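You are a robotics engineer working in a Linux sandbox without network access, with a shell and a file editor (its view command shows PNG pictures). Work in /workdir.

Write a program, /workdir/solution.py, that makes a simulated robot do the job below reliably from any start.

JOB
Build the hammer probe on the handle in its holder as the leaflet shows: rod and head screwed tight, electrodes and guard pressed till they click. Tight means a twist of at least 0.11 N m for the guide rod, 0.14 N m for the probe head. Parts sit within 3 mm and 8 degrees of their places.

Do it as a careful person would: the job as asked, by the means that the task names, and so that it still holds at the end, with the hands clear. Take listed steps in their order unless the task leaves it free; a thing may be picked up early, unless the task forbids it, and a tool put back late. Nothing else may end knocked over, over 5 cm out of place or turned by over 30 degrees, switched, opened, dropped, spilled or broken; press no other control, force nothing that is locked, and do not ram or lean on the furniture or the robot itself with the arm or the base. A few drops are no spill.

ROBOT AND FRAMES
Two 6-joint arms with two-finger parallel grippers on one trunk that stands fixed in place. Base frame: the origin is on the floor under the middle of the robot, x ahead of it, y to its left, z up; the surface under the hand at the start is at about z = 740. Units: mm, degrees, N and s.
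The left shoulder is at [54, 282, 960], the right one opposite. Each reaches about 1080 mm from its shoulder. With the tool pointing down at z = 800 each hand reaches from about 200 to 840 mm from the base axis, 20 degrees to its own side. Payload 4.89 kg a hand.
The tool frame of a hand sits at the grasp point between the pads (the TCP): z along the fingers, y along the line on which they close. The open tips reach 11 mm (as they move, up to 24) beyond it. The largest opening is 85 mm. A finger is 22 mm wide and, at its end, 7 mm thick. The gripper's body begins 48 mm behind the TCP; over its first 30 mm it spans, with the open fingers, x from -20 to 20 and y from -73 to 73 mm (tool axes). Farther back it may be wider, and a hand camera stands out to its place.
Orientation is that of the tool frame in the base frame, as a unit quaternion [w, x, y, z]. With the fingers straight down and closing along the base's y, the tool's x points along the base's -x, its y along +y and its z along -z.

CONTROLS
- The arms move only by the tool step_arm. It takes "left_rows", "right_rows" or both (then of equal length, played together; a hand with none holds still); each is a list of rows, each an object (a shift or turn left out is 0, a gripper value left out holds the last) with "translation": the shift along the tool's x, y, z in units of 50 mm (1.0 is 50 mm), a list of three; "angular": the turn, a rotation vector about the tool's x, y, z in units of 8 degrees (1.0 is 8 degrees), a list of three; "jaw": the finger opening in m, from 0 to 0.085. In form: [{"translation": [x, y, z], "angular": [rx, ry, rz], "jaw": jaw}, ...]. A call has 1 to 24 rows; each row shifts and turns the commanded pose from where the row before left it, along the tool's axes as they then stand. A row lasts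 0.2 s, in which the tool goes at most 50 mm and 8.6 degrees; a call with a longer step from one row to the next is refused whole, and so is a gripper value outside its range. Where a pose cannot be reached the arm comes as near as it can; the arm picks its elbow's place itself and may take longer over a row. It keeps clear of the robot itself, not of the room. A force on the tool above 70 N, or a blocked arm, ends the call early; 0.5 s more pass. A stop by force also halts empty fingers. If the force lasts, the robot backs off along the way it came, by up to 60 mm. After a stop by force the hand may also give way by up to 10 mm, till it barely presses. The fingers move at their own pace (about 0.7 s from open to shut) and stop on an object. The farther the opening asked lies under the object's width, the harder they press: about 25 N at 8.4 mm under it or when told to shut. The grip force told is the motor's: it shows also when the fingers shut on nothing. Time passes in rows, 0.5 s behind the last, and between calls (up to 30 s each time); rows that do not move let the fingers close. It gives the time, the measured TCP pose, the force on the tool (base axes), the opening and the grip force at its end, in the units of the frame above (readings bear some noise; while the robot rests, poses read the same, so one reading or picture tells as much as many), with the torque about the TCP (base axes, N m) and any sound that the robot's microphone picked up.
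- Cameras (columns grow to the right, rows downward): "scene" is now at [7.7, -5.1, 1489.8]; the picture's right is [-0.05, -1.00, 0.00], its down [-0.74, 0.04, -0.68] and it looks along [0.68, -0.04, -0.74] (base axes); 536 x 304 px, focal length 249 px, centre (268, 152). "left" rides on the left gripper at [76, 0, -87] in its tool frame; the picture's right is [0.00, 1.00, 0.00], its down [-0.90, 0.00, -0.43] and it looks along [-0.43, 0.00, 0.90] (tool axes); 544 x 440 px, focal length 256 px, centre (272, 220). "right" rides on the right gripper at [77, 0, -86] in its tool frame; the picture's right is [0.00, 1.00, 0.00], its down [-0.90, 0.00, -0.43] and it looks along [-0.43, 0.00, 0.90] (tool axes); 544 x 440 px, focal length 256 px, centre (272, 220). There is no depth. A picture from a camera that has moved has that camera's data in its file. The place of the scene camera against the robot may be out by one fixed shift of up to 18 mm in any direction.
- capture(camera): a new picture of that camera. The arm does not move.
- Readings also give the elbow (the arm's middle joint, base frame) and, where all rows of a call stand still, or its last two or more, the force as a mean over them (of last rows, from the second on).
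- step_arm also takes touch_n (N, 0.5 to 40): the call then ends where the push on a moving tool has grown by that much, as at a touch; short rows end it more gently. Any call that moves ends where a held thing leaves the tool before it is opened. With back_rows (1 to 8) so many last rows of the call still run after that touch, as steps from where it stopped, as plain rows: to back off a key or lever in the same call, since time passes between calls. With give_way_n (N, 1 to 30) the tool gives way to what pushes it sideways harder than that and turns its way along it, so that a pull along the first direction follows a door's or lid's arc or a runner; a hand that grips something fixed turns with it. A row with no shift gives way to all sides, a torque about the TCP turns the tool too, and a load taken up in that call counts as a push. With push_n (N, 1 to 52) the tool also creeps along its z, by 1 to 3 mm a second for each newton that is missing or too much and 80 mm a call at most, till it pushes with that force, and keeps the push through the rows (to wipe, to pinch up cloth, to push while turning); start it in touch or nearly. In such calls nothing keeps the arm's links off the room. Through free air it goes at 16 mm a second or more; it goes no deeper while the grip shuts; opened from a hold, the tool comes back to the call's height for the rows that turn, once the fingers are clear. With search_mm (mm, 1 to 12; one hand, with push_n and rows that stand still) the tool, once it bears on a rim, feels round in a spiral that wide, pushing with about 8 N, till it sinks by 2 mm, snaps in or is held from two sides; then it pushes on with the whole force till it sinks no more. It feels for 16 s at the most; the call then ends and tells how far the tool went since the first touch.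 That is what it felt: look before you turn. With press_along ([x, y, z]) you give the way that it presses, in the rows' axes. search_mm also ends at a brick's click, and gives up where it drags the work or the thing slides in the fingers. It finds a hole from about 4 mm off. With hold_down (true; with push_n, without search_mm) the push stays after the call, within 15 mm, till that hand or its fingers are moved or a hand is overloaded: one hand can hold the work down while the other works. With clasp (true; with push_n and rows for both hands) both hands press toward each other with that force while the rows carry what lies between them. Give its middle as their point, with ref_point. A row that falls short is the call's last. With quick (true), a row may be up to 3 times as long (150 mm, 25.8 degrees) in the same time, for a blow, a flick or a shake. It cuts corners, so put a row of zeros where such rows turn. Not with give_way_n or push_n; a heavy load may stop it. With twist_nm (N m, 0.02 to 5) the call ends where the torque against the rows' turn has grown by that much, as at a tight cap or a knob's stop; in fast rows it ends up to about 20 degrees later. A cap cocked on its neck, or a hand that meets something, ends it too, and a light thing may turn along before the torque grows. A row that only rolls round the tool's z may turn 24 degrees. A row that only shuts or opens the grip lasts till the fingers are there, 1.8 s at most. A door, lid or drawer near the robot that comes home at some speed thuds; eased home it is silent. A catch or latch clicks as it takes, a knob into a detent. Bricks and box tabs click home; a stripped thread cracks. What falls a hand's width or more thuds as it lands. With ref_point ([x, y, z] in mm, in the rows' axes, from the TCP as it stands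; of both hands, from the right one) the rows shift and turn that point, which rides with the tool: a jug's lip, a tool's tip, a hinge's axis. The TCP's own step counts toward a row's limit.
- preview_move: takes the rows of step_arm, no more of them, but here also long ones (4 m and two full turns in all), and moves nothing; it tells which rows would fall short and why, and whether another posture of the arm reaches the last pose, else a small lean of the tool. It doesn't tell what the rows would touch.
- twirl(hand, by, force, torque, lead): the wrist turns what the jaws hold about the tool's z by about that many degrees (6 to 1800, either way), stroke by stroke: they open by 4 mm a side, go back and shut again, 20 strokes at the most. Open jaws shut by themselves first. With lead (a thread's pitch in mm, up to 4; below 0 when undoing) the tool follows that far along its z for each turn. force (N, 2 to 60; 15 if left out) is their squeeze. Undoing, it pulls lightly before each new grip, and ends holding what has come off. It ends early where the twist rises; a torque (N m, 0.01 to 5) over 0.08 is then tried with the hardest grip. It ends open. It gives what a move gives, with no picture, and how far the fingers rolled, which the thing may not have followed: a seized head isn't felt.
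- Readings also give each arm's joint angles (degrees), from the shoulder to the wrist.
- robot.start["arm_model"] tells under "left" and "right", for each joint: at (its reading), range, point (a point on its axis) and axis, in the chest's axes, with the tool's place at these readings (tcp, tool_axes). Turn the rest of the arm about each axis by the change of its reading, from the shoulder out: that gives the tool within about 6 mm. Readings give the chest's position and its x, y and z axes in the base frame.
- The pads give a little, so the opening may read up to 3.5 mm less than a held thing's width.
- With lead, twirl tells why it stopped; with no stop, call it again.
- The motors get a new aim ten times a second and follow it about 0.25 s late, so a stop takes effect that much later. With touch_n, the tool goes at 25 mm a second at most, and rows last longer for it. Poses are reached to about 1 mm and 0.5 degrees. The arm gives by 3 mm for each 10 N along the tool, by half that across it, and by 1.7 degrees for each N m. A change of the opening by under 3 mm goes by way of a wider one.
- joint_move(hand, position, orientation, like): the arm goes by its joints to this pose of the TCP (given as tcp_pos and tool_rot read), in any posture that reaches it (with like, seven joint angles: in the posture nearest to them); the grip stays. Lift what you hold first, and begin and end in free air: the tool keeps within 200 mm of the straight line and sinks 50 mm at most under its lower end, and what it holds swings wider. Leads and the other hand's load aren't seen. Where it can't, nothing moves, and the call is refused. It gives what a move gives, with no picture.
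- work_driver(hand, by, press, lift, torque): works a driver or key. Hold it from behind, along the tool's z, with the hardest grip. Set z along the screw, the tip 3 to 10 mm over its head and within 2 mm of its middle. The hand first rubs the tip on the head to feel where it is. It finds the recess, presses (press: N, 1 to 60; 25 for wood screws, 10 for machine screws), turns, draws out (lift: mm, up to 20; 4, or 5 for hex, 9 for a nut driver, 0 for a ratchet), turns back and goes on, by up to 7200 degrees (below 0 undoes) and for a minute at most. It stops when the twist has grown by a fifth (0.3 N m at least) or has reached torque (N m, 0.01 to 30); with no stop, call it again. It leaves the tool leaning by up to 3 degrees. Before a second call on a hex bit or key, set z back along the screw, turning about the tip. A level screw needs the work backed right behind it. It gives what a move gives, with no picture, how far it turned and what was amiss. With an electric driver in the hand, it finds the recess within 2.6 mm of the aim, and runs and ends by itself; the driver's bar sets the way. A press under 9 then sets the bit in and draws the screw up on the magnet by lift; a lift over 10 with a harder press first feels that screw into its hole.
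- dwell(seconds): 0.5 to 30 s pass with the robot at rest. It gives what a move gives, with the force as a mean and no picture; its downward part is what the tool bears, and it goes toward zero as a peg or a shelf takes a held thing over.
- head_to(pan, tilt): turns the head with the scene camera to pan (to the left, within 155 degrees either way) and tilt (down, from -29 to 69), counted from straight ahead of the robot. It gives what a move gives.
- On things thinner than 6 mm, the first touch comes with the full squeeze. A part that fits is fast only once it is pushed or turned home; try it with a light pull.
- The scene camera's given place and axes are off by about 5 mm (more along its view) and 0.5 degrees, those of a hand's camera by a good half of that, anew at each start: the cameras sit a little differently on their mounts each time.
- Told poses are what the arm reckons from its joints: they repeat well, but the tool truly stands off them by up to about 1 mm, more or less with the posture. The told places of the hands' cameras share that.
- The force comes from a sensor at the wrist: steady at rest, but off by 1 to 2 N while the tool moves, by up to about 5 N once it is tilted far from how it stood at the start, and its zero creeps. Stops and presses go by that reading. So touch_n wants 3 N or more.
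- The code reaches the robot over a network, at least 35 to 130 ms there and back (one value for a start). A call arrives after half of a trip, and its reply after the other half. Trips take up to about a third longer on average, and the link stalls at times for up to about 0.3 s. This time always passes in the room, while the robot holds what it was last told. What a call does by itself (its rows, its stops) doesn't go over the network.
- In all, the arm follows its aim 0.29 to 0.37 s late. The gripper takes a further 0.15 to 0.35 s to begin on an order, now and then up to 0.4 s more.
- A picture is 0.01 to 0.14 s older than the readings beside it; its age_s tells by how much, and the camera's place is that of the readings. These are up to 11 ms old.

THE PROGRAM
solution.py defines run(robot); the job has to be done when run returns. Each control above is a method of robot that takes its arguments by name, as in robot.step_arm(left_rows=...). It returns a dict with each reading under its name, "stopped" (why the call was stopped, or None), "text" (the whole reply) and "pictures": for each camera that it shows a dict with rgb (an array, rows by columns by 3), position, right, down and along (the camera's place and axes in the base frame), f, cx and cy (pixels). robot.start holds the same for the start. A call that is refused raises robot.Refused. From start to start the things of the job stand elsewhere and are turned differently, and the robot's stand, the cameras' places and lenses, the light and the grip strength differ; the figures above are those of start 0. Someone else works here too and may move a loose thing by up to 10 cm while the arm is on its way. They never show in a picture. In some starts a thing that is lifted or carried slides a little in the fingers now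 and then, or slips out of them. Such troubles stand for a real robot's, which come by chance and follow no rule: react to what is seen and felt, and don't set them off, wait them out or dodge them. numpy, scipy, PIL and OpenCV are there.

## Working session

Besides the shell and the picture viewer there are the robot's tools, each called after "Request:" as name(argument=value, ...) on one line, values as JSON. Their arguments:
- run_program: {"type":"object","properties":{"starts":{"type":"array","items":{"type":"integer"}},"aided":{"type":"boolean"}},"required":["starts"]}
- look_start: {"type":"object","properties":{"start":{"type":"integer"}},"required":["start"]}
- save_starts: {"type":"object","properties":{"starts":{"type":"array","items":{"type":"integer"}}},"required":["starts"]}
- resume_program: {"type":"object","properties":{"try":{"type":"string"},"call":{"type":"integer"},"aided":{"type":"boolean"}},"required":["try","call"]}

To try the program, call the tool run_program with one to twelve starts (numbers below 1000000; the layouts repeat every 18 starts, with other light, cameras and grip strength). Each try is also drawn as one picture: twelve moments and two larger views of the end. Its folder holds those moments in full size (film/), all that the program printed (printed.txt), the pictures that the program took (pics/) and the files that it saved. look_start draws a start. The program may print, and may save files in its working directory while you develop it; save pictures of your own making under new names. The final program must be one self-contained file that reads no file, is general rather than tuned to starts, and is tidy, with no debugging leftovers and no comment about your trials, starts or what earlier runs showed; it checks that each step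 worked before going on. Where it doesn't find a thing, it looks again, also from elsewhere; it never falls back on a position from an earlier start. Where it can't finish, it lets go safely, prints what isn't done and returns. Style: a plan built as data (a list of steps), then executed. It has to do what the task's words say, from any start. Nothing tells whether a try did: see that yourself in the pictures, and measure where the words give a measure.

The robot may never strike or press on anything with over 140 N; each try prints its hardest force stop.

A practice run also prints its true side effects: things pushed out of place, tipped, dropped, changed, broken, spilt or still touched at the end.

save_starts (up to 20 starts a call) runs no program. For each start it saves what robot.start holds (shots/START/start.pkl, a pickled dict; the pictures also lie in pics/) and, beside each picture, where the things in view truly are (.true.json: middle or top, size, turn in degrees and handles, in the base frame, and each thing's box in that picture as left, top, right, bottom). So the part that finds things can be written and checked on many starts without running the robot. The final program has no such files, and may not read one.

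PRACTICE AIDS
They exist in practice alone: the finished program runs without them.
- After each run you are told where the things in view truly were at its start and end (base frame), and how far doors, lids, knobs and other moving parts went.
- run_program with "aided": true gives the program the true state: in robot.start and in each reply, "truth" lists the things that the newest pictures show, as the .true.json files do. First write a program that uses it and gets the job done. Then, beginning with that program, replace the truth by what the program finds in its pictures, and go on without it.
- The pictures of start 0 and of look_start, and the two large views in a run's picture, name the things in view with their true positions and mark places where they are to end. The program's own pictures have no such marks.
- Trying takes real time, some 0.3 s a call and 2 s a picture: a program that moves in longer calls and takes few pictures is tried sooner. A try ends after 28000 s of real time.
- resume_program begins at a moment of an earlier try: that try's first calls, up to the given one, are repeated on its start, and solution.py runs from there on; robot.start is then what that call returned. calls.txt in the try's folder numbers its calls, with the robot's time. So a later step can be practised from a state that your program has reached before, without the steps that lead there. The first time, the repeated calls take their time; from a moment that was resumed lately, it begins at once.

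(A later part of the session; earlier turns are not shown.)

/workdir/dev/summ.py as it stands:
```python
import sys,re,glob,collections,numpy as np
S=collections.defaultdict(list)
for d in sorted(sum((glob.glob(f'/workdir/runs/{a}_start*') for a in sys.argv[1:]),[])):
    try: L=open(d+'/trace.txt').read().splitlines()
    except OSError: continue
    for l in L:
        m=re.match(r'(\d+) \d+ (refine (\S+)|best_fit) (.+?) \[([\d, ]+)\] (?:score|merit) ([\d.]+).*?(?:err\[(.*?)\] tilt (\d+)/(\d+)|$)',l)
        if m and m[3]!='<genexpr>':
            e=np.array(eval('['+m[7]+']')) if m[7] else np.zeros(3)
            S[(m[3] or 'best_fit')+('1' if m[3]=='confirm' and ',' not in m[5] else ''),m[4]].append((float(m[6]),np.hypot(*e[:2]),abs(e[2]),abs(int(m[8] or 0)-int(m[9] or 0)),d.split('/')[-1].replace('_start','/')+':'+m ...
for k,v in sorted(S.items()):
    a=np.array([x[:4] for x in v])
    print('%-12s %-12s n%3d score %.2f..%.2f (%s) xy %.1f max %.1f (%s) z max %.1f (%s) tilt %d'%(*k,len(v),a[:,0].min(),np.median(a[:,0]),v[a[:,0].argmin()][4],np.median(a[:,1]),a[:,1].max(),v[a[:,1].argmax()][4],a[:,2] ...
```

Request:
run_program(starts=[24,25,26,27,28,29,30,31,32,33,34,35], aided=true)

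```text
start 24: the program ran to its end; ended at 728 s after 421 calls; force stops 0; side effects: none; picture: runs/019_start24/film.png
truly, at the start (base frame, mm): rubber buffer middle [642.0, -18.0, 755.0], turned -163.0 degrees; rubber buffer middle [802.0, 6.0, 755.0], turned -173.0 degrees; slide weight middle [801.0, 265.0, 780.0], turned 150.0 degrees; guide rod middle [589.0, 243.0, 771.0], turned 0.0 degrees; probe head middle [533.0, 1.0, 763.0], turned 83.0 degrees; electrode middle [584.0, 92.0, 771.0], turned 94.0 degrees; electrode middle [810.0, -202.0, 771.0], turned 43.0 degrees; electrode guard middle [630.0, 66.0, 777.0], turned -94.0 degrees; red long-sleeved top middle [750.0, 498.0, 768.0], its own corners (two of the hem, then the upper outer ends) [[763.0, 414.0, 744.0], [719.0, 423.0, 741.0], [677.0, 502.0, 755.0], [748.0, 558.0, 755.0]], the middle of its top edge [669.0, 519.0, 753.0], 15% lying open; folded teal t-shirt middle [623.0, -358.0, 771.0], turned -89.0 degrees; folded teal t-shirt middle [617.0, -353.0, 750.0], turned -91.0 degrees; probe handle middle [710.0, 80.0, 788.0], turned -90.0 degrees; hammer probe parts board middle [680.0, 80.0, 761.0], turned -90.0 degrees; yellow t-shirt middle [843.0, -345.0, 769.0], its own corners (two of the hem, then the upper outer ends) [[892.0, -365.0, 742.0], [826.0, -360.0, 741.0], [758.0, -366.0, 741.0], [909.0, -307.0, 741.0]], the middle of its top edge [789.0, -330.0, 762.0], 20% lying open
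truly, at the end (base frame, mm): rubber buffer middle [711.0, 80.0, 920.0], turned -172.0 degrees; slide weight middle [711.0, 80.0, 883.0], turned 129.0 degrees; guide rod middle [710.0, 80.0, 884.0], turned 86.0 degrees; probe head middle [710.0, 80.0, 954.0], turned -106.0 degrees; electrode guard middle [710.0, 80.0, 983.0], turned -95.0 degrees; folded teal t-shirt middle [623.0, -358.0, 771.0], turned -89.0 degrees; folded teal t-shirt middle [617.0, -353.0, 750.0], turned -91.0 degrees; red long-sleeved top middle [750.0, 498.0, 768.0], its own corners (two of the hem, then the upper outer ends) [[763.0, 414.0, 744.0], [719.0, 423.0, 741.0], [677.0, 502.0, 755.0], [748.0, 558.0, 755.0]], the middle of its top edge [669.0, 519.0, 753.0], 15% lying open; yellow t-shirt middle [843.0, -345.0, 769.0], its own corners (two of the hem, then the upper outer ends) [[892.0, -365.0, 742.0], [826.0, -360.0, 741.0], [758.0, -366.0, 741.0], [909.0, -307.0, 741.0]], the middle of its top edge [789.0, -330.0, 762.0], 20% lying open; probe handle middle [710.0, 80.0, 788.0], turned -90.0 degrees
sim 728 real 1703 cpu 24 calls 421

start 25: the program ran to its end; ended at 591 s after 300 calls; force stops 0; side effects: none; picture: runs/019_start25/film.png
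truly, at the start (base frame, mm): rubber buffer middle [857.0, -148.0, 752.0], turned -23.0 degrees; rubber buffer middle [819.0, -291.0, 755.0], turned -60.0 degrees; slide weight middle [530.0, 59.0, 780.0], turned -121.0 degrees; guide rod middle [589.0, 143.0, 771.0], turned 0.0 degrees; probe head middle [841.0, -24.0, 763.0], turned 160.0 degrees; electrode middle [501.0, -110.0, 762.0], turned 78.0 degrees; electrode middle [603.0, -99.0, 771.0], turned 157.0 degrees; electrode guard middle [757.0, -208.0, 777.0], turned 30.0 degrees; folded teal t-shirt middle [623.0, -458.0, 771.0], turned -89.0 degrees; folded teal t-shirt middle [616.0, -453.0, 750.0], turned -91.0 degrees; probe handle middle [710.0, -20.0, 788.0], turned -90.0 degrees; hammer probe parts board middle [680.0, -20.0, 761.0], turned -90.0 degrees; yellow t-shirt middle [843.0, -445.0, 769.0], its own corners (two of the hem, then the upper outer ends) [[892.0, -465.0, 742.0], [826.0, -460.0, 741.0], [758.0, -466.0, 741.0], [909.0, -407.0, 741.0]], the middle of its top edge [789.0, -430.0, 762.0], 20% lying open; red long-sleeved top middle [750.0, 398.0, 768.0], its own corners (two of the hem, then the upper outer ends) [[763.0, 314.0, 744.0], [719.0, 323.0, 741.0], [677.0, 402.0, 755.0], [748.0, 458.0, 755.0]], the middle of its top edge [669.0, 419.0, 753.0], 15% lying open
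truly, at the end (base frame, mm): rubber buffer middle [710.0, -21.0, 846.0], turned 137.0 degrees; rubber buffer middle [819.0, -291.0, 755.0], turned -60.0 degrees; slide weight middle [711.0, -21.0, 883.0], turned -120.0 degrees; guide rod middle [710.0, -21.0, 884.0], turned 84.0 degrees; probe head middle [841.0, -24.0, 763.0], turned 160.0 degrees; electrode middle [501.0, -110.0, 762.0], turned 78.0 degrees; electrode middle [603.0, -99.0, 771.0], turned 157.0 degrees; electrode guard middle [757.0, -208.0, 777.0], turned 30.0 degrees; folded teal t-shirt middle [623.0, -458.0, 771.0], turned -89.0 degrees; folded teal t-shirt middle [616.0, -453.0, 750.0], turned -91.0 degrees; red long-sleeved top middle [750.0, 398.0, 768.0], its own corners (two of the hem, then the upper outer ends) [[763.0, 314.0, 744.0], [719.0, 323.0, 741.0], [677.0, 402.0, 755.0], [748.0, 458.0, 755.0]], the middle of its top edge [669.0, 419.0, 753.0], 15% lying open
[146] Setback (slide the first buffer onto the rod): the buffer has moved
[226] Setback (slide the weight onto the rod): the slide weight is not fast in its place
[245] Setback (slide the weight onto the rod): the slide weight is not where it was
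[280] Setback (slide the weight onto the rod): the slide weight is nowhere to be seen
[299] Setback (slide the weight onto the rod): the slide weight is not where it was
[300] Not done: slide the weight onto the rod
[300] Not done: slide the second buffer onto the rod
[300] Not done: screw the probe head onto the rod
[300] Not done: press the first electrode into the head
[300] Not done: press the second electrode into the head
[300] Not done: press the guard onto the head
sim 590 real 1284 cpu 62 calls 300

start 26: the program ran to its end; ended at 736 s after 414 calls; force stops 0; side effects: none; picture: runs/019_start26/film.png
truly, at the start (base frame, mm): rubber buffer middle [708.0, 155.0, 755.0], turned 78.0 degrees; rubber buffer middle [675.0, -352.0, 755.0], turned -41.0 degrees; slide weight middle [822.0, 161.0, 780.0], turned -56.0 degrees; guide rod middle [639.0, 93.0, 771.0], turned 0.0 degrees; probe head middle [542.0, -150.0, 760.0], turned -102.0 degrees; electrode middle [799.0, -160.0, 771.0], turned 123.0 degrees; electrode middle [657.0, -166.0, 771.0], turned 65.0 degrees; electrode guard middle [666.0, -25.0, 777.0], turned 14.0 degrees; folded teal t-shirt middle [673.0, -508.0, 771.0], turned -89.0 degrees; probe handle middle [760.0, -70.0, 788.0], turned -90.0 degrees; folded teal t-shirt middle [666.0, -503.0, 750.0], turned -91.0 degrees; hammer probe parts board middle [730.0, -70.0, 761.0], turned -90.0 degrees
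truly, at the end (base frame, mm): rubber buffer middle [760.0, -70.0, 920.0], turned -9.0 degrees; slide weight middle [761.0, -70.0, 883.0], turned -88.0 degrees; guide rod middle [761.0, -70.0, 884.0], turned 73.0 degrees; probe head middle [761.0, -70.0, 954.0], turned 127.0 degrees; electrode middle [753.0, -60.0, 982.0], turned 130.0 degrees; electrode middle [768.0, -80.0, 982.0], turned 72.0 degrees; electrode guard middle [761.0, -70.0, 983.0], turned 4.0 degrees; folded teal t-shirt middle [673.0, -508.0, 771.0], turned -89.0 degrees; folded teal t-shirt middle [666.0, -503.0, 750.0], turned -91.0 degrees; red long-sleeved top middle [800.0, 348.0, 768.0], its own corners (two of the hem, then the upper outer ends) [[813.0, 264.0, 744.0], [769.0, 273.0, 741.0], [727.0, 352.0, 755.0], [798.0, 408.0, 755.0]], the middle of its top edge [719.0, 369.0, 753.0], 15% lying open
sim 736 real 1715 cpu 24 calls 414

start 27: the program ran to its end; ended at 884 s after 542 calls; force stops 0; side effects: none; picture: runs/019_start27/film.png
truly, at the start (base frame, mm): rubber buffer middle [506.0, 33.0, 753.0], turned -56.0 degrees; rubber buffer middle [525.0, -213.0, 755.0], turned -60.0 degrees; slide weight middle [683.0, 150.0, 780.0], turned -40.0 degrees; guide rod middle [589.0, 93.0, 771.0], turned 0.0 degrees; probe head middle [828.0, -127.0, 763.0], turned -164.0 degrees; electrode middle [825.0, -306.0, 771.0], turned 31.0 degrees; electrode middle [524.0, -150.0, 771.0], turned -130.0 degrees; electrode guard middle [758.0, -357.0, 777.0], turned -107.0 degrees; probe handle middle [710.0, -70.0, 788.0], turned -90.0 degrees; red long-sleeved top middle [750.0, 348.0, 768.0], its own corners (two of the hem, then the upper outer ends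) [[763.0, 264.0, 744.0], [719.0, 273.0, 741.0], [677.0, 352.0, 755.0], [748.0, 408.0, 755.0]], the middle of its top edge [669.0, 369.0, 753.0], 15% lying open; hammer probe parts board middle [680.0, -70.0, 761.0], turned -90.0 degrees; folded teal t-shirt middle [623.0, -508.0, 771.0], turned -89.0 degrees; folded teal t-shirt middle [616.0, -503.0, 750.0], turned -91.0 degrees; yellow t-shirt middle [843.0, -495.0, 769.0], its own corners (two of the hem, then the upper outer ends) [[892.0, -515.0, 742.0], [826.0, -510.0, 741.0], [758.0, -516.0, 741.0], [909.0, -457.0, 741.0]], the middle of its top edge [789.0, -480.0, 762.0], 20% lying open
truly, at the end (base frame, mm): rubber buffer middle [709.0, -71.0, 846.0], turned -57.0 degrees; rubber buffer middle [710.0, -71.0, 920.0], turned -14.0 degrees; slide weight middle [710.0, -71.0, 883.0], turned -68.0 degrees; guide rod middle [710.0, -71.0, 884.0], turned 72.0 degrees; probe head middle [710.0, -71.0, 954.0], turned -59.0 degrees; electrode middle [716.0, -82.0, 982.0], turned -17.0 degrees; electrode middle [703.0, -60.0, 982.0], turned -134.0 degrees; electrode guard middle [710.0, -71.0, 983.0], turned -76.0 degrees; folded teal t-shirt middle [623.0, -508.0, 771.0], turned -89.0 degrees; folded teal t-shirt middle [616.0, -503.0, 750.0], turned -91.0 degrees; red long-sleeved top middle [750.0, 348.0, 768.0], its own corners (two of the hem, then the upper outer ends) [[763.0, 264.0, 744.0], [719.0, 273.0, 741.0], [677.0, 352.0, 755.0], [748.0, 408.0, 755.0]], the middle of its top edge [669.0, 369.0, 753.0], 15% lying open
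[137] Setback (slide the first buffer onto the rod): the buffer has moved
[236] Setback (slide the second buffer onto the rod): the buffer slipped out of the right hand
[262] Setback (slide the second buffer onto the rod): the buffer has moved
[453] Setback (press the second electrode into the head): the electrode slipped out of the right hand
[487] Setback (press the second electrode into the head): the electrode has shifted in the hand
sim 884 real 1949 cpu 40 calls 542

start 28: the program ran to its end; ended at 743 s after 418 calls; force stops 0; side effects: none; picture: runs/019_start28/film.png
truly, at the start (base frame, mm): rubber buffer middle [588.0, -15.0, 755.0], turned -132.0 degrees; rubber buffer middle [550.0, -248.0, 755.0], turned -51.0 degrees; slide weight middle [656.0, 168.0, 780.0], turned 34.0 degrees; guide rod middle [589.0, 93.0, 771.0], turned 0.0 degrees; probe head middle [625.0, -109.0, 763.0], turned -39.0 degrees; electrode middle [792.0, -112.0, 771.0], turned -103.0 degrees; electrode middle [561.0, -131.0, 771.0], turned -143.0 degrees; electrode guard middle [881.0, -274.0, 768.0], turned -141.0 degrees; folded teal t-shirt middle [623.0, -508.0, 771.0], turned -89.0 degrees; folded teal t-shirt middle [617.0, -502.0, 750.0], turned -91.0 degrees; probe handle middle [710.0, -70.0, 788.0], turned -90.0 degrees; red long-sleeved top middle [750.0, 348.0, 768.0], its own corners (two of the hem, then the upper outer ends) [[763.0, 264.0, 744.0], [719.0, 273.0, 741.0], [677.0, 352.0, 755.0], [748.0, 408.0, 755.0]], the middle of its top edge [669.0, 369.0, 753.0], 15% lying open; hammer probe parts board middle [680.0, -70.0, 761.0], turned -90.0 degrees
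truly, at the end (base frame, mm): rubber buffer middle [711.0, -70.0, 846.0], turned -159.0 degrees; rubber buffer middle [712.0, -70.0, 920.0], turned -40.0 degrees; slide weight middle [712.0, -70.0, 883.0], turned 13.0 degrees; guide rod middle [711.0, -70.0, 884.0], turned 76.0 degrees; probe head middle [711.0, -70.0, 954.0], turned 2.0 degrees; electrode middle [724.0, -69.0, 982.0], turned -101.0 degrees; electrode middle [699.0, -70.0, 982.0], turned -139.0 degrees; electrode guard middle [711.0, -70.0, 983.0], turned -123.0 degrees; folded teal t-shirt middle [623.0, -508.0, 771.0], turned -89.0 degrees; folded teal t-shirt middle [617.0, -502.0, 750.0], turned -91.0 degrees; red long-sleeved top middle [750.0, 348.0, 768.0], its own corners (two of the hem, then the upper outer ends) [[763.0, 264.0, 744.0], [719.0, 273.0, 741.0], [677.0, 352.0, 755.0], [748.0, 408.0, 755.0]], the middle of its top edge [669.0, 369.0, 753.0], 15% lying open
sim 743 real 1770 cpu 24 calls 418

start 29: the program ran to its end; ended at 786 s after 438 calls; force stops 0; side effects: none; picture: runs/019_start29/film.png
truly, at the start (base frame, mm): rubber buffer middle [696.0, 200.0, 755.0], turned 28.0 degrees; rubber buffer middle [656.0, -86.0, 755.0], turned -76.0 degrees; slide weight middle [593.0, 297.0, 780.0], turned -75.0 degrees; guide rod middle [589.0, 193.0, 771.0], turned 0.0 degrees; probe head middle [720.0, -37.0, 763.0], turned -21.0 degrees; electrode middle [646.0, -33.0, 771.0], turned 168.0 degrees; electrode middle [596.0, 17.0, 771.0], turned -123.0 degrees; electrode guard middle [741.0, -230.0, 777.0], turned 140.0 degrees; red long-sleeved top middle [750.0, 448.0, 768.0], its own corners (two of the hem, then the upper outer ends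) [[763.0, 364.0, 744.0], [719.0, 373.0, 741.0], [677.0, 452.0, 755.0], [748.0, 508.0, 755.0]], the middle of its top edge [669.0, 469.0, 753.0], 15% lying open; probe handle middle [710.0, 30.0, 788.0], turned -90.0 degrees; hammer probe parts board middle [680.0, 30.0, 761.0], turned -90.0 degrees
truly, at the end (base frame, mm): rubber buffer middle [709.0, 30.0, 920.0], turned 2.0 degrees; slide weight middle [709.0, 30.0, 883.0], turned -103.0 degrees; guide rod middle [710.0, 30.0, 884.0], turned 72.0 degrees; probe head middle [710.0, 30.0, 954.0], turned 175.0 degrees; electrode guard middle [710.0, 30.0, 983.0], turned 164.0 degrees; folded teal t-shirt middle [623.0, -408.0, 771.0], turned -89.0 degrees; folded teal t-shirt middle [617.0, -402.0, 750.0], turned -91.0 degrees; red long-sleeved top middle [750.0, 448.0, 768.0], its own corners (two of the hem, then the upper outer ends) [[763.0, 364.0, 744.0], [719.0, 373.0, 741.0], [677.0, 452.0, 755.0], [748.0, 508.0, 755.0]], the middle of its top edge [669.0, 469.0, 753.0], 15% lying open; yellow t-shirt middle [844.0, -395.0, 769.0], its own corners (two of the hem, then the upper outer ends) [[892.0, -415.0, 742.0], [826.0, -409.0, 741.0], [758.0, -415.0, 741.0], [909.0, -357.0, 741.0]], the middle of its top edge [789.0, -380.0, 762.0], 20% lying open
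[235] Setback (screw the probe head onto the rod): the probe head is not where it was
sim 786 real 1842 cpu 29 calls 438

start 30: the program ran to its end; ended at 803 s after 449 calls; force stops 0; side effects: none; picture: runs/019_start30/film.png
truly, at the start (base frame, mm): rubber buffer middle [519.0, 185.0, 755.0], turned 141.0 degrees; slide weight middle [599.0, 6.0, 780.0], turned 151.0 degrees; guide rod middle [589.0, 243.0, 771.0], turned 0.0 degrees; probe head middle [857.0, -164.0, 762.0], turned -97.0 degrees; electrode middle [562.0, 52.0, 771.0], turned 100.0 degrees; electrode middle [696.0, 149.0, 771.0], turned -162.0 degrees; electrode guard middle [815.0, 15.0, 777.0], turned 71.0 degrees; red long-sleeved top middle [750.0, 498.0, 768.0], its own corners (two of the hem, then the upper outer ends) [[763.0, 414.0, 744.0], [719.0, 423.0, 741.0], [677.0, 502.0, 755.0], [748.0, 558.0, 755.0]], the middle of its top edge [669.0, 519.0, 753.0], 15% lying open; probe handle middle [710.0, 80.0, 788.0], turned -90.0 degrees; hammer probe parts board middle [680.0, 80.0, 761.0], turned -90.0 degrees; folded teal t-shirt middle [623.0, -358.0, 771.0], turned -89.0 degrees; folded teal t-shirt middle [617.0, -352.0, 750.0], turned -91.0 degrees
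truly, at the end (base frame, mm): rubber buffer middle [710.0, 79.0, 920.0], turned 135.0 degrees; slide weight middle [710.0, 80.0, 883.0], turned 160.0 degrees; guide rod middle [710.0, 79.0, 884.0], turned 87.0 degrees; probe head middle [710.0, 79.0, 954.0], turned 76.0 degrees; electrode guard middle [710.0, 79.0, 983.0], turned 72.0 degrees; folded teal t-shirt middle [623.0, -358.0, 771.0], turned -89.0 degrees; folded teal t-shirt middle [617.0, -352.0, 750.0], turned -91.0 degrees; red long-sleeved top middle [750.0, 498.0, 768.0], its own corners (two of the hem, then the upper outer ends) [[763.0, 414.0, 744.0], [719.0, 423.0, 741.0], [677.0, 502.0, 755.0], [748.0, 558.0, 755.0]], the middle of its top edge [669.0, 519.0, 753.0], 15% lying open; yellow t-shirt middle [844.0, -345.0, 769.0], its own corners (two of the hem, then the upper outer ends) [[892.0, -365.0, 742.0], [826.0, -359.0, 741.0], [758.0, -365.0, 741.0], [909.0, -307.0, 741.0]], the middle of its top edge [789.0, -330.0, 762.0], 20% lying open; probe handle middle [710.0, 79.0, 788.0], turned -90.0 degrees
sim 803 real 1768 cpu 33 calls 449

start 31: the program ran to its end; ended at 786 s after 451 calls; force stops 0; side effects: none; picture: runs/019_start31/film.png
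truly, at the start (base frame, mm): rubber buffer middle [722.0, -80.0, 755.0], turned 160.0 degrees; rubber buffer middle [826.0, 176.0, 755.0], turned 138.0 degrees; slide weight middle [764.0, 237.0, 780.0], turned -68.0 degrees; guide rod middle [589.0, 143.0, 771.0], turned 0.0 degrees; probe head middle [500.0, 38.0, 761.0], turned 70.0 degrees; electrode middle [672.0, 7.0, 771.0], turned -97.0 degrees; electrode middle [627.0, -126.0, 771.0], turned 134.0 degrees; electrode guard middle [598.0, -182.0, 777.0], turned -12.0 degrees; folded teal t-shirt middle [623.0, -458.0, 771.0], turned -89.0 degrees; probe handle middle [710.0, -20.0, 788.0], turned -90.0 degrees; folded teal t-shirt middle [616.0, -453.0, 750.0], turned -91.0 degrees; yellow t-shirt middle [843.0, -445.0, 769.0], its own corners (two of the hem, then the upper outer ends) [[892.0, -465.0, 742.0], [826.0, -460.0, 741.0], [758.0, -466.0, 741.0], [909.0, -407.0, 741.0]], the middle of its top edge [789.0, -430.0, 762.0], 20% lying open; hammer probe parts board middle [680.0, -20.0, 761.0], turned -90.0 degrees; red long-sleeved top middle [750.0, 398.0, 768.0], its own corners (two of the hem, then the upper outer ends) [[763.0, 314.0, 744.0], [719.0, 323.0, 741.0], [677.0, 402.0, 755.0], [748.0, 458.0, 755.0]], the middle of its top edge [669.0, 419.0, 753.0], 15% lying open
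truly, at the end (base frame, mm): rubber buffer middle [712.0, -20.0, 846.0], turned 163.0 degrees; rubber buffer middle [712.0, -20.0, 920.0], turned 106.0 degrees; slide weight middle [712.0, -21.0, 883.0], turned -99.0 degrees; guide rod middle [711.0, -20.0, 884.0], turned 72.0 degrees; probe head middle [711.0, -20.0, 954.0], turned -128.0 degrees; electrode middle [719.0, -10.0, 982.0], turned -91.0 degrees; electrode middle [704.0, -30.0, 982.0], turned 141.0 degrees; electrode guard middle [711.0, -20.0, 983.0], turned -3.0 degrees; folded teal t-shirt middle [623.0, -458.0, 771.0], turned -89.0 degrees; folded teal t-shirt middle [616.0, -453.0, 750.0], turned -91.0 degrees; red long-sleeved top middle [750.0, 398.0, 768.0], its own corners (two of the hem, then the upper outer ends) [[763.0, 314.0, 744.0], [719.0, 323.0, 741.0], [677.0, 402.0, 755.0], [748.0, 458.0, 755.0]], the middle of its top edge [669.0, 419.0, 753.0], 15% lying open
[137] Setback (slide the first buffer onto the rod): the buffer has moved
sim 786 real 1768 cpu 30 calls 451

start 32: the program ran to its end; ended at 780 s after 445 calls; force stops 0; side effects: none; picture: runs/019_start32/film.png
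truly, at the start (base frame, mm): rubber buffer middle [830.0, 175.0, 755.0], turned -135.0 degrees; rubber buffer middle [641.0, -26.0, 755.0], turned 166.0 degrees; slide weight middle [832.0, 272.0, 780.0], turned 173.0 degrees; guide rod middle [589.0, 193.0, 771.0], turned 0.0 degrees; probe head middle [889.0, -18.0, 754.0], turned 65.0 degrees; electrode middle [577.0, 24.0, 771.0], turned 127.0 degrees; electrode middle [762.0, 86.0, 771.0], turned -111.0 degrees; electrode guard middle [580.0, -98.0, 777.0], turned -67.0 degrees; red long-sleeved top middle [750.0, 448.0, 768.0], its own corners (two of the hem, then the upper outer ends) [[763.0, 364.0, 744.0], [719.0, 373.0, 741.0], [677.0, 452.0, 755.0], [748.0, 508.0, 755.0]], the middle of its top edge [669.0, 469.0, 753.0], 15% lying open; probe handle middle [710.0, 30.0, 788.0], turned -90.0 degrees; hammer probe parts board middle [680.0, 30.0, 761.0], turned -90.0 degrees; folded teal t-shirt middle [623.0, -408.0, 771.0], turned -89.0 degrees; folded teal t-shirt middle [617.0, -403.0, 750.0], turned -91.0 degrees
truly, at the end (base frame, mm): rubber buffer middle [710.0, 30.0, 920.0], turned -160.0 degrees; rubber buffer middle [709.0, 30.0, 846.0], turned 154.0 degrees; slide weight middle [710.0, 30.0, 883.0], turned 147.0 degrees; guide rod middle [710.0, 30.0, 884.0], turned 70.0 degrees; probe head middle [710.0, 30.0, 954.0], turned -95.0 degrees; electrode guard middle [710.0, 30.0, 983.0], turned -58.0 degrees; folded teal t-shirt middle [623.0, -408.0, 771.0], turned -89.0 degrees; folded teal t-shirt middle [617.0, -403.0, 750.0], turned -91.0 degrees; red long-sleeved top middle [750.0, 448.0, 768.0], its own corners (two of the hem, then the upper outer ends) [[763.0, 364.0, 744.0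], [719.0, 373.0, 741.0], [677.0, 452.0, 755.0], [748.0, 508.0, 755.0]], the middle of its top edge [669.0, 469.0, 753.0], 15% lying open; yellow t-shirt middle [843.0, -395.0, 769.0], its own corners (two of the hem, then the upper outer ends) [[892.0, -415.0, 742.0], [826.0, -410.0, 741.0], [758.0, -416.0, 741.0], [909.0, -357.0, 741.0]], the middle of its top edge [789.0, -380.0, 762.0], 20% lying open
sim 780 real 1721 cpu 27 calls 445

start 33: the program ran to its end; ended at 551 s after 280 calls; force stops 0; side effects: none; picture: runs/019_start33/film.png
truly, at the start (base frame, mm): rubber buffer middle [862.0, -45.0, 755.0], turned -50.0 degrees; rubber buffer middle [573.0, 42.0, 755.0], turned 58.0 degrees; slide weight middle [686.0, 76.0, 780.0], turned -94.0 degrees; guide rod middle [639.0, 143.0, 771.0], turned 0.0 degrees; probe head middle [916.0, 98.0, 760.0], turned 50.0 degrees; electrode middle [687.0, -197.0, 771.0], turned -116.0 degrees; electrode middle [551.0, -17.0, 762.0], turned 105.0 degrees; electrode guard middle [879.0, -144.0, 777.0], turned 126.0 degrees; red long-sleeved top middle [800.0, 398.0, 768.0], its own corners (two of the hem, then the upper outer ends) [[813.0, 314.0, 744.0], [769.0, 323.0, 741.0], [727.0, 402.0, 755.0], [798.0, 458.0, 755.0]], the middle of its top edge [719.0, 419.0, 753.0], 15% lying open
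truly, at the end (base frame, mm): rubber buffer middle [759.0, -20.0, 846.0], turned -47.0 degrees; rubber buffer middle [573.0, 42.0, 755.0], turned 58.0 degrees; slide weight middle [759.0, -20.0, 883.0], turned -94.0 degrees; guide rod middle [759.0, -20.0, 884.0], turned 78.0 degrees; probe head middle [916.0, 98.0, 760.0], turned 50.0 degrees; electrode middle [687.0, -197.0, 771.0], turned -116.0 degrees; electrode middle [551.0, -17.0, 762.0], turned 105.0 degrees; electrode guard middle [879.0, -144.0, 777.0], turned 126.0 degrees; folded teal t-shirt middle [673.0, -458.0, 771.0], turned -89.0 degrees; folded teal t-shirt middle [666.0, -453.0, 750.0], turned -91.0 degrees; red long-sleeved top middle [800.0, 398.0, 768.0], its own corners (two of the hem, then the upper outer ends) [[813.0, 314.0, 744.0], [769.0, 323.0, 741.0], [727.0, 402.0, 755.0], [798.0, 458.0, 755.0]], the middle of its top edge [719.0, 419.0, 753.0], 15% lying open
[209] Setback (slide the weight onto the rod): the slide weight is not fast in its place
[229] Setback (slide the weight onto the rod): the slide weight is not where it was
[249] Setback (slide the weight onto the rod): neither hand can get at the slide weight
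[279] Setback (slide the weight onto the rod): the slide weight is not where it was
[280] Not done: slide the weight onto the rod
[280] Not done: slide the second buffer onto the rod
[280] Not done: screw the probe head onto the rod
[280] Not done: press the first electrode into the head
[280] Not done: press the second electrode into the head
[280] Not done: press the guard onto the head
sim 551 real 1228 cpu 45 calls 280

start 34: the program ran to its end; ended at 575 s after 310 calls; force stops 0; side effects: none; picture: runs/019_start34/film.png
truly, at the start (base frame, mm): rubber buffer middle [667.0, -143.0, 755.0], turned -155.0 degrees; rubber buffer middle [879.0, -38.0, 746.0], turned 93.0 degrees; slide weight middle [513.0, 168.0, 780.0], turned 154.0 degrees; guide rod middle [589.0, 143.0, 771.0], turned 0.0 degrees; probe head middle [842.0, 15.0, 763.0], turned 100.0 degrees; electrode middle [615.0, -110.0, 771.0], turned -55.0 degrees; electrode middle [696.0, -217.0, 771.0], turned -46.0 degrees; electrode guard middle [840.0, -302.0, 777.0], turned -7.0 degrees; folded teal t-shirt middle [623.0, -458.0, 771.0], turned -89.0 degrees; probe handle middle [710.0, -20.0, 788.0], turned -90.0 degrees; folded teal t-shirt middle [616.0, -453.0, 750.0], turned -91.0 degrees; hammer probe parts board middle [680.0, -20.0, 761.0], turned -90.0 degrees; red long-sleeved top middle [750.0, 398.0, 768.0], its own corners (two of the hem, then the upper outer ends) [[763.0, 314.0, 744.0], [719.0, 323.0, 741.0], [677.0, 402.0, 755.0], [748.0, 458.0, 755.0]], the middle of its top edge [669.0, 419.0, 753.0], 15% lying open; yellow t-shirt middle [843.0, -445.0, 769.0], its own corners (two of the hem, then the upper outer ends) [[892.0, -465.0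, 742.0], [826.0, -460.0, 741.0], [758.0, -466.0, 741.0], [909.0, -407.0, 741.0]], the middle of its top edge [789.0, -430.0, 762.0], 20% lying open
truly, at the end (base frame, mm): rubber buffer middle [709.0, -20.0, 846.0], turned -133.0 degrees; rubber buffer middle [879.0, -38.0, 746.0], turned 93.0 degrees; slide weight middle [710.0, -20.0, 883.0], turned 138.0 degrees; guide rod middle [709.0, -20.0, 884.0], turned 74.0 degrees; probe head middle [842.0, 15.0, 763.0], turned 100.0 degrees; electrode middle [615.0, -110.0, 771.0], turned -55.0 degrees; electrode middle [696.0, -217.0, 771.0], turned -46.0 degrees; electrode guard middle [840.0, -302.0, 777.0], turned -7.0 degrees; folded teal t-shirt middle [623.0, -458.0, 771.0], turned -89.0 degrees; folded teal t-shirt middle [616.0, -453.0, 750.0], turned -91.0 degrees; red long-sleeved top middle [750.0, 398.0, 768.0], its own corners (two of the hem, then the upper outer ends) [[763.0, 314.0, 744.0], [719.0, 323.0, 741.0], [677.0, 402.0, 755.0], [748.0, 458.0, 755.0]], the middle of its top edge [669.0, 419.0, 753.0], 15% lying open
[219] Setback (slide the weight onto the rod): the slide weight is not fast in its place
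[254] Setback (slide the weight onto the rod): the slide weight is nowhere to be seen
[289] Setback (slide the weight onto the rod): the slide weight is nowhere to be seen
[309] Setback (slide the weight onto the rod): the slide weight is not where it was
[310] Not done: slide the weight onto the rod
[310] Not done: slide the second buffer onto the rod
[310] Not done: screw the probe head onto the rod
[310] Not done: press the first electrode into the head
[310] Not done: press the second electrode into the head
[310] Not done: press the guard onto the head
sim 575 real 1326 cpu 69 calls 310

start 35: the program ran to its end; ended at 762 s after 448 calls; force stops 0; side effects: none; picture: runs/019_start35/film.png
truly, at the start (base frame, mm): rubber buffer middle [604.0, 20.0, 755.0], turned -118.0 degrees; rubber buffer middle [503.0, -34.0, 752.0], turned -95.0 degrees; slide weight middle [648.0, 343.0, 780.0], turned -147.0 degrees; guide rod middle [589.0, 293.0, 771.0], turned 0.0 degrees; probe head middle [789.0, 74.0, 763.0], turned 45.0 degrees; electrode middle [841.0, -29.0, 771.0], turned 57.0 degrees; electrode middle [493.0, 211.0, 762.0], turned -28.0 degrees; electrode guard middle [673.0, 204.0, 777.0], turned 30.0 degrees; folded teal t-shirt middle [623.0, -308.0, 771.0], turned -89.0 degrees; folded teal t-shirt middle [617.0, -303.0, 750.0], turned -91.0 degrees; red long-sleeved top middle [750.0, 548.0, 768.0], its own corners (two of the hem, then the upper outer ends) [[763.0, 464.0, 744.0], [719.0, 473.0, 741.0], [677.0, 552.0, 755.0], [748.0, 608.0, 755.0]], the middle of its top edge [669.0, 569.0, 753.0], 15% lying open; yellow t-shirt middle [843.0, -295.0, 769.0], its own corners (two of the hem, then the upper outer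 ends) [[892.0, -315.0, 742.0], [826.0, -310.0, 741.0], [758.0, -316.0, 741.0], [909.0, -257.0, 741.0]], the middle of its top edge [789.0, -280.0, 762.0], 20% lying open; probe handle middle [710.0, 130.0, 788.0], turned -90.0 degrees; hammer probe parts board middle [680.0, 130.0, 761.0], turned -90.0 degrees
truly, at the end (base frame, mm): rubber buffer middle [710.0, 131.0, 920.0], turned -98.0 degrees; slide weight middle [710.0, 131.0, 883.0], turned -159.0 degrees; guide rod middle [710.0, 130.0, 884.0], turned 91.0 degrees; probe head middle [710.0, 130.0, 954.0], turned 172.0 degrees; electrode guard middle [710.0, 130.0, 983.0], turned 20.0 degrees; folded teal t-shirt middle [623.0, -308.0, 771.0], turned -89.0 degrees; folded teal t-shirt middle [617.0, -303.0, 750.0], turned -91.0 degrees; red long-sleeved top middle [750.0, 548.0, 768.0], its own corners (two of the hem, then the upper outer ends) [[763.0, 464.0, 744.0], [719.0, 473.0, 741.0], [677.0, 552.0, 755.0], [748.0, 608.0, 755.0]], the middle of its top edge [669.0, 569.0, 753.0], 15% lying open; probe handle middle [710.0, 130.0, 788.0], turned -90.0 degrees; hammer probe parts board middle [680.0, 130.0, 761.0], turned -90.0 degrees
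sim 762 real 1859 cpu 25 calls 448
```

```bash
cd /workdir && dev/py dev/summ.py 019 | grep -v "^confirm " | cut -c1-125; grep -h "examine slide" runs/019_start{25,33,34}/trace.txt | cut -c1-110 | head -5; grep -c "holds -> False" runs/019_start*/trace.txt | tr '\n' ' ' | sed 's/runs.019_start//g; s/.trace.txt//g'; echo; for s in 24 25 26 27 28 29 30 31 32 33 34 35; do awk -v s=$s '/tighten/{if(n)printf "[%d %.2f %.2f] ",n,p-z,l-z; n=0} /twist_on ->/{if(!n)z=$5; n++; p=l; l=$5} END{printf "[%d %.2f %.2f] %s\n",n,p-z,l-z,s}' runs/019_start$s/trace.txt; done | tr '\n' ';'; grep -oh "heard: .*" runs/019_start*/trace.txt | sort | uniq -c
```

```text
best_fit     buffer       n 26 score 0.23..0.57 (019/25:143) xy 0.7 max 80.0 (019/25:143) z max 2.3 (019/25:143) tilt 30
best_fit     electrode    n 19 score 0.30..0.47 (019/31:356) xy 0.6 max 2.0 (019/31:389) z max 1.8 (019/26:318) tilt 2
best_fit     guard        n  9 score 0.42..0.52 (019/28:386) xy 0.5 max 1.6 (019/31:420) z max 1.1 (019/26:383) tilt 0
best_fit     guide rod    n 12 score 0.30..0.39 (019/31:40) xy 0.7 max 1.0 (019/30:40) z max 2.0 (019/30:40) tilt 2
best_fit     probe head   n 12 score 0.03..0.49 (019/29:235) xy 0.7 max 89.1 (019/29:235) z max 9.8 (019/29:235) tilt 90
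best_fit     slide weight n 18 score 0.04..0.36 (019/25:299) xy 0.5 max 451.8 (019/25:245) z max 129.6 (019/25:245) tilt 96
confirm1     buffer       n 51 score 0.01..0.52 (019/27:262) xy 0.8 max 79.6 (019/25:146) z max 2.9 (019/25:146) tilt 30
confirm1     electrode    n 38 score 0.27..0.42 (019/31:363) xy 0.6 max 1.7 (019/31:392) z max 2.1 (019/26:324) tilt 2
confirm1     guard        n 18 score 0.44..0.50 (019/32:417) xy 0.6 max 1.7 (019/31:426) z max 0.9 (019/26:389) tilt 0
confirm1     guide rod    n 48 score 0.29..0.41 (019/34:45) xy 0.8 max 1.9 (019/25:58) z max 2.8 (019/24:42) tilt 2
confirm1     probe head   n 22 score 0.36..0.47 (019/30:253) xy 0.8 max 1.8 (019/32:244) z max 1.4 (019/27:318) tilt 2
confirm1     slide weight n 24 score 0.47..0.54 (019/31:195) xy 0.5 max 1.2 (019/26:177) z max 1.1 (019/31:198) tilt 0
examine      buffer       n 26 score 0.04..0.48 (019/27:243) xy 0.9 max 272.8 (019/25:151) z max 200.0 (019/25:151) tilt 40
examine      electrode    n 19 score 0.06..0.43 (019/27:460) xy 1.0 max 23.4 (019/27:460) z max 1.4 (019/27:460) tilt 15
examine      guard        n  9 score 0.52..0.54 (019/30:448) xy 0.8 max 1.3 (019/31:450) z max 1.2 (019/26:413) tilt 1
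examine      guide rod    n 12 score 0.31..0.42 (019/25:139) xy 0.7 max 1.3 (019/25:139) z max 1.9 (019/26:134) tilt 1
examine      probe head   n 10 score 0.03..0.60 (019/29:240) xy 0.9 max 142.1 (019/29:240) z max 193.8 (019/29:240) tilt 8
examine      slide weight n 21 score 0.20..0.22 (019/33:254) xy 0.9 max 2.0 (019/25:250) z max 0.8 (019/26:203) tilt 1
sight_load   buffer       n 42 score 0.30..0.41 (019/34:171) xy 0.6 max 1.4 (019/26:157) z max 1.1 (019/26:224) tilt 5
sight_load   electrode    n 41 score 0.27..0.37 (019/31:404) xy 0.7 max 1.7 (019/35:346) z max 1.4 (019/32:366) tilt 3
sight_load   guard        n 18 score 0.36..0.47 (019/30:433) xy 0.6 max 1.3 (019/26:402) z max 0.9 (019/26:399) tilt 1
sight_load   guide rod    n 36 score 0.26..0.36 (019/25:75) xy 0.6 max 2.6 (019/34:74) z max 2.3 (019/29:72) tilt 1
sight_load   probe head   n 18 score 0.25..0.38 (019/31:280) xy 0.6 max 1.7 (019/26:259) z max 0.8 (019/26:256) tilt 1
sight_load   slide weight n 24 score 0.43..0.48 (019/34:205) xy 0.4 max 1.0 (019/26:188) z max 1.1 (019/26:191) tilt 1
sight_probe  handle       n 36 score 0.26..0.38 (019/34:74) xy 0.7 max 1.4 (019/35:72) z max 0.9 (019/35:75) tilt 1
sight_probe  probe        n228 score 0.30..0.47 (019/31:280) xy 0.7 max 2.2 (019/35:402) z max 1.7 (019/26:157) tilt 1
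226 426 refine examine slide weight [224, 226] merit 0.21 err[0.1, 1.6, 0.4] tilt 0/0 yaw -0/-120.0
231 436 refine examine slide weight [229, 231] merit 0.21 err[0.3, 1.8, 0.1] tilt 0/0 yaw -0/-120.0
250 476 refine examine slide weight [248, 250] merit 0.21 err[0.4, 2.0, -0.1] tilt 0/0 yaw -0/-120.0
285 555 refine examine slide weight [283, 285] merit 0.21 err[0.3, 1.7, -0.1] tilt 0/0 yaw -0/-120.0
209 396 refine examine slide weight [207, 209] merit 0.22 err[-0.5, -0.5, 0.5] tilt 0/0 yaw -0/-94.0
24:0 25:0 26:0 27:0 28:0 29:0 30:0 31:0 32:0 33:0 34:0 35:0 
[6 0.16 0.21] [11 0.19 0.24] 24;[6 0.15 0.19] 25;[6 0.06 0.21] [9 0.18 0.23] 26;[2 0.00 0.21] [16 0.21 0.22] 27;[4 0.15 0.20] [9 0.19 0.22] 28;[4 0.12 0.19] [14 0.20 0.22] 29;[7 0.18 0.21] [10 0.19 0.22] 30;[2 0.00 0.23] [16 0.21 0.23] 31;[4 0.09 0.20] [14 0.22 0.23] 32;[4 0.02 0.24] 33;[14 0.17 0.20] 34;[12 -0.01 0.25] [7 0.21 0.23] 35;     27 heard: snap
      1 heard: thud
```

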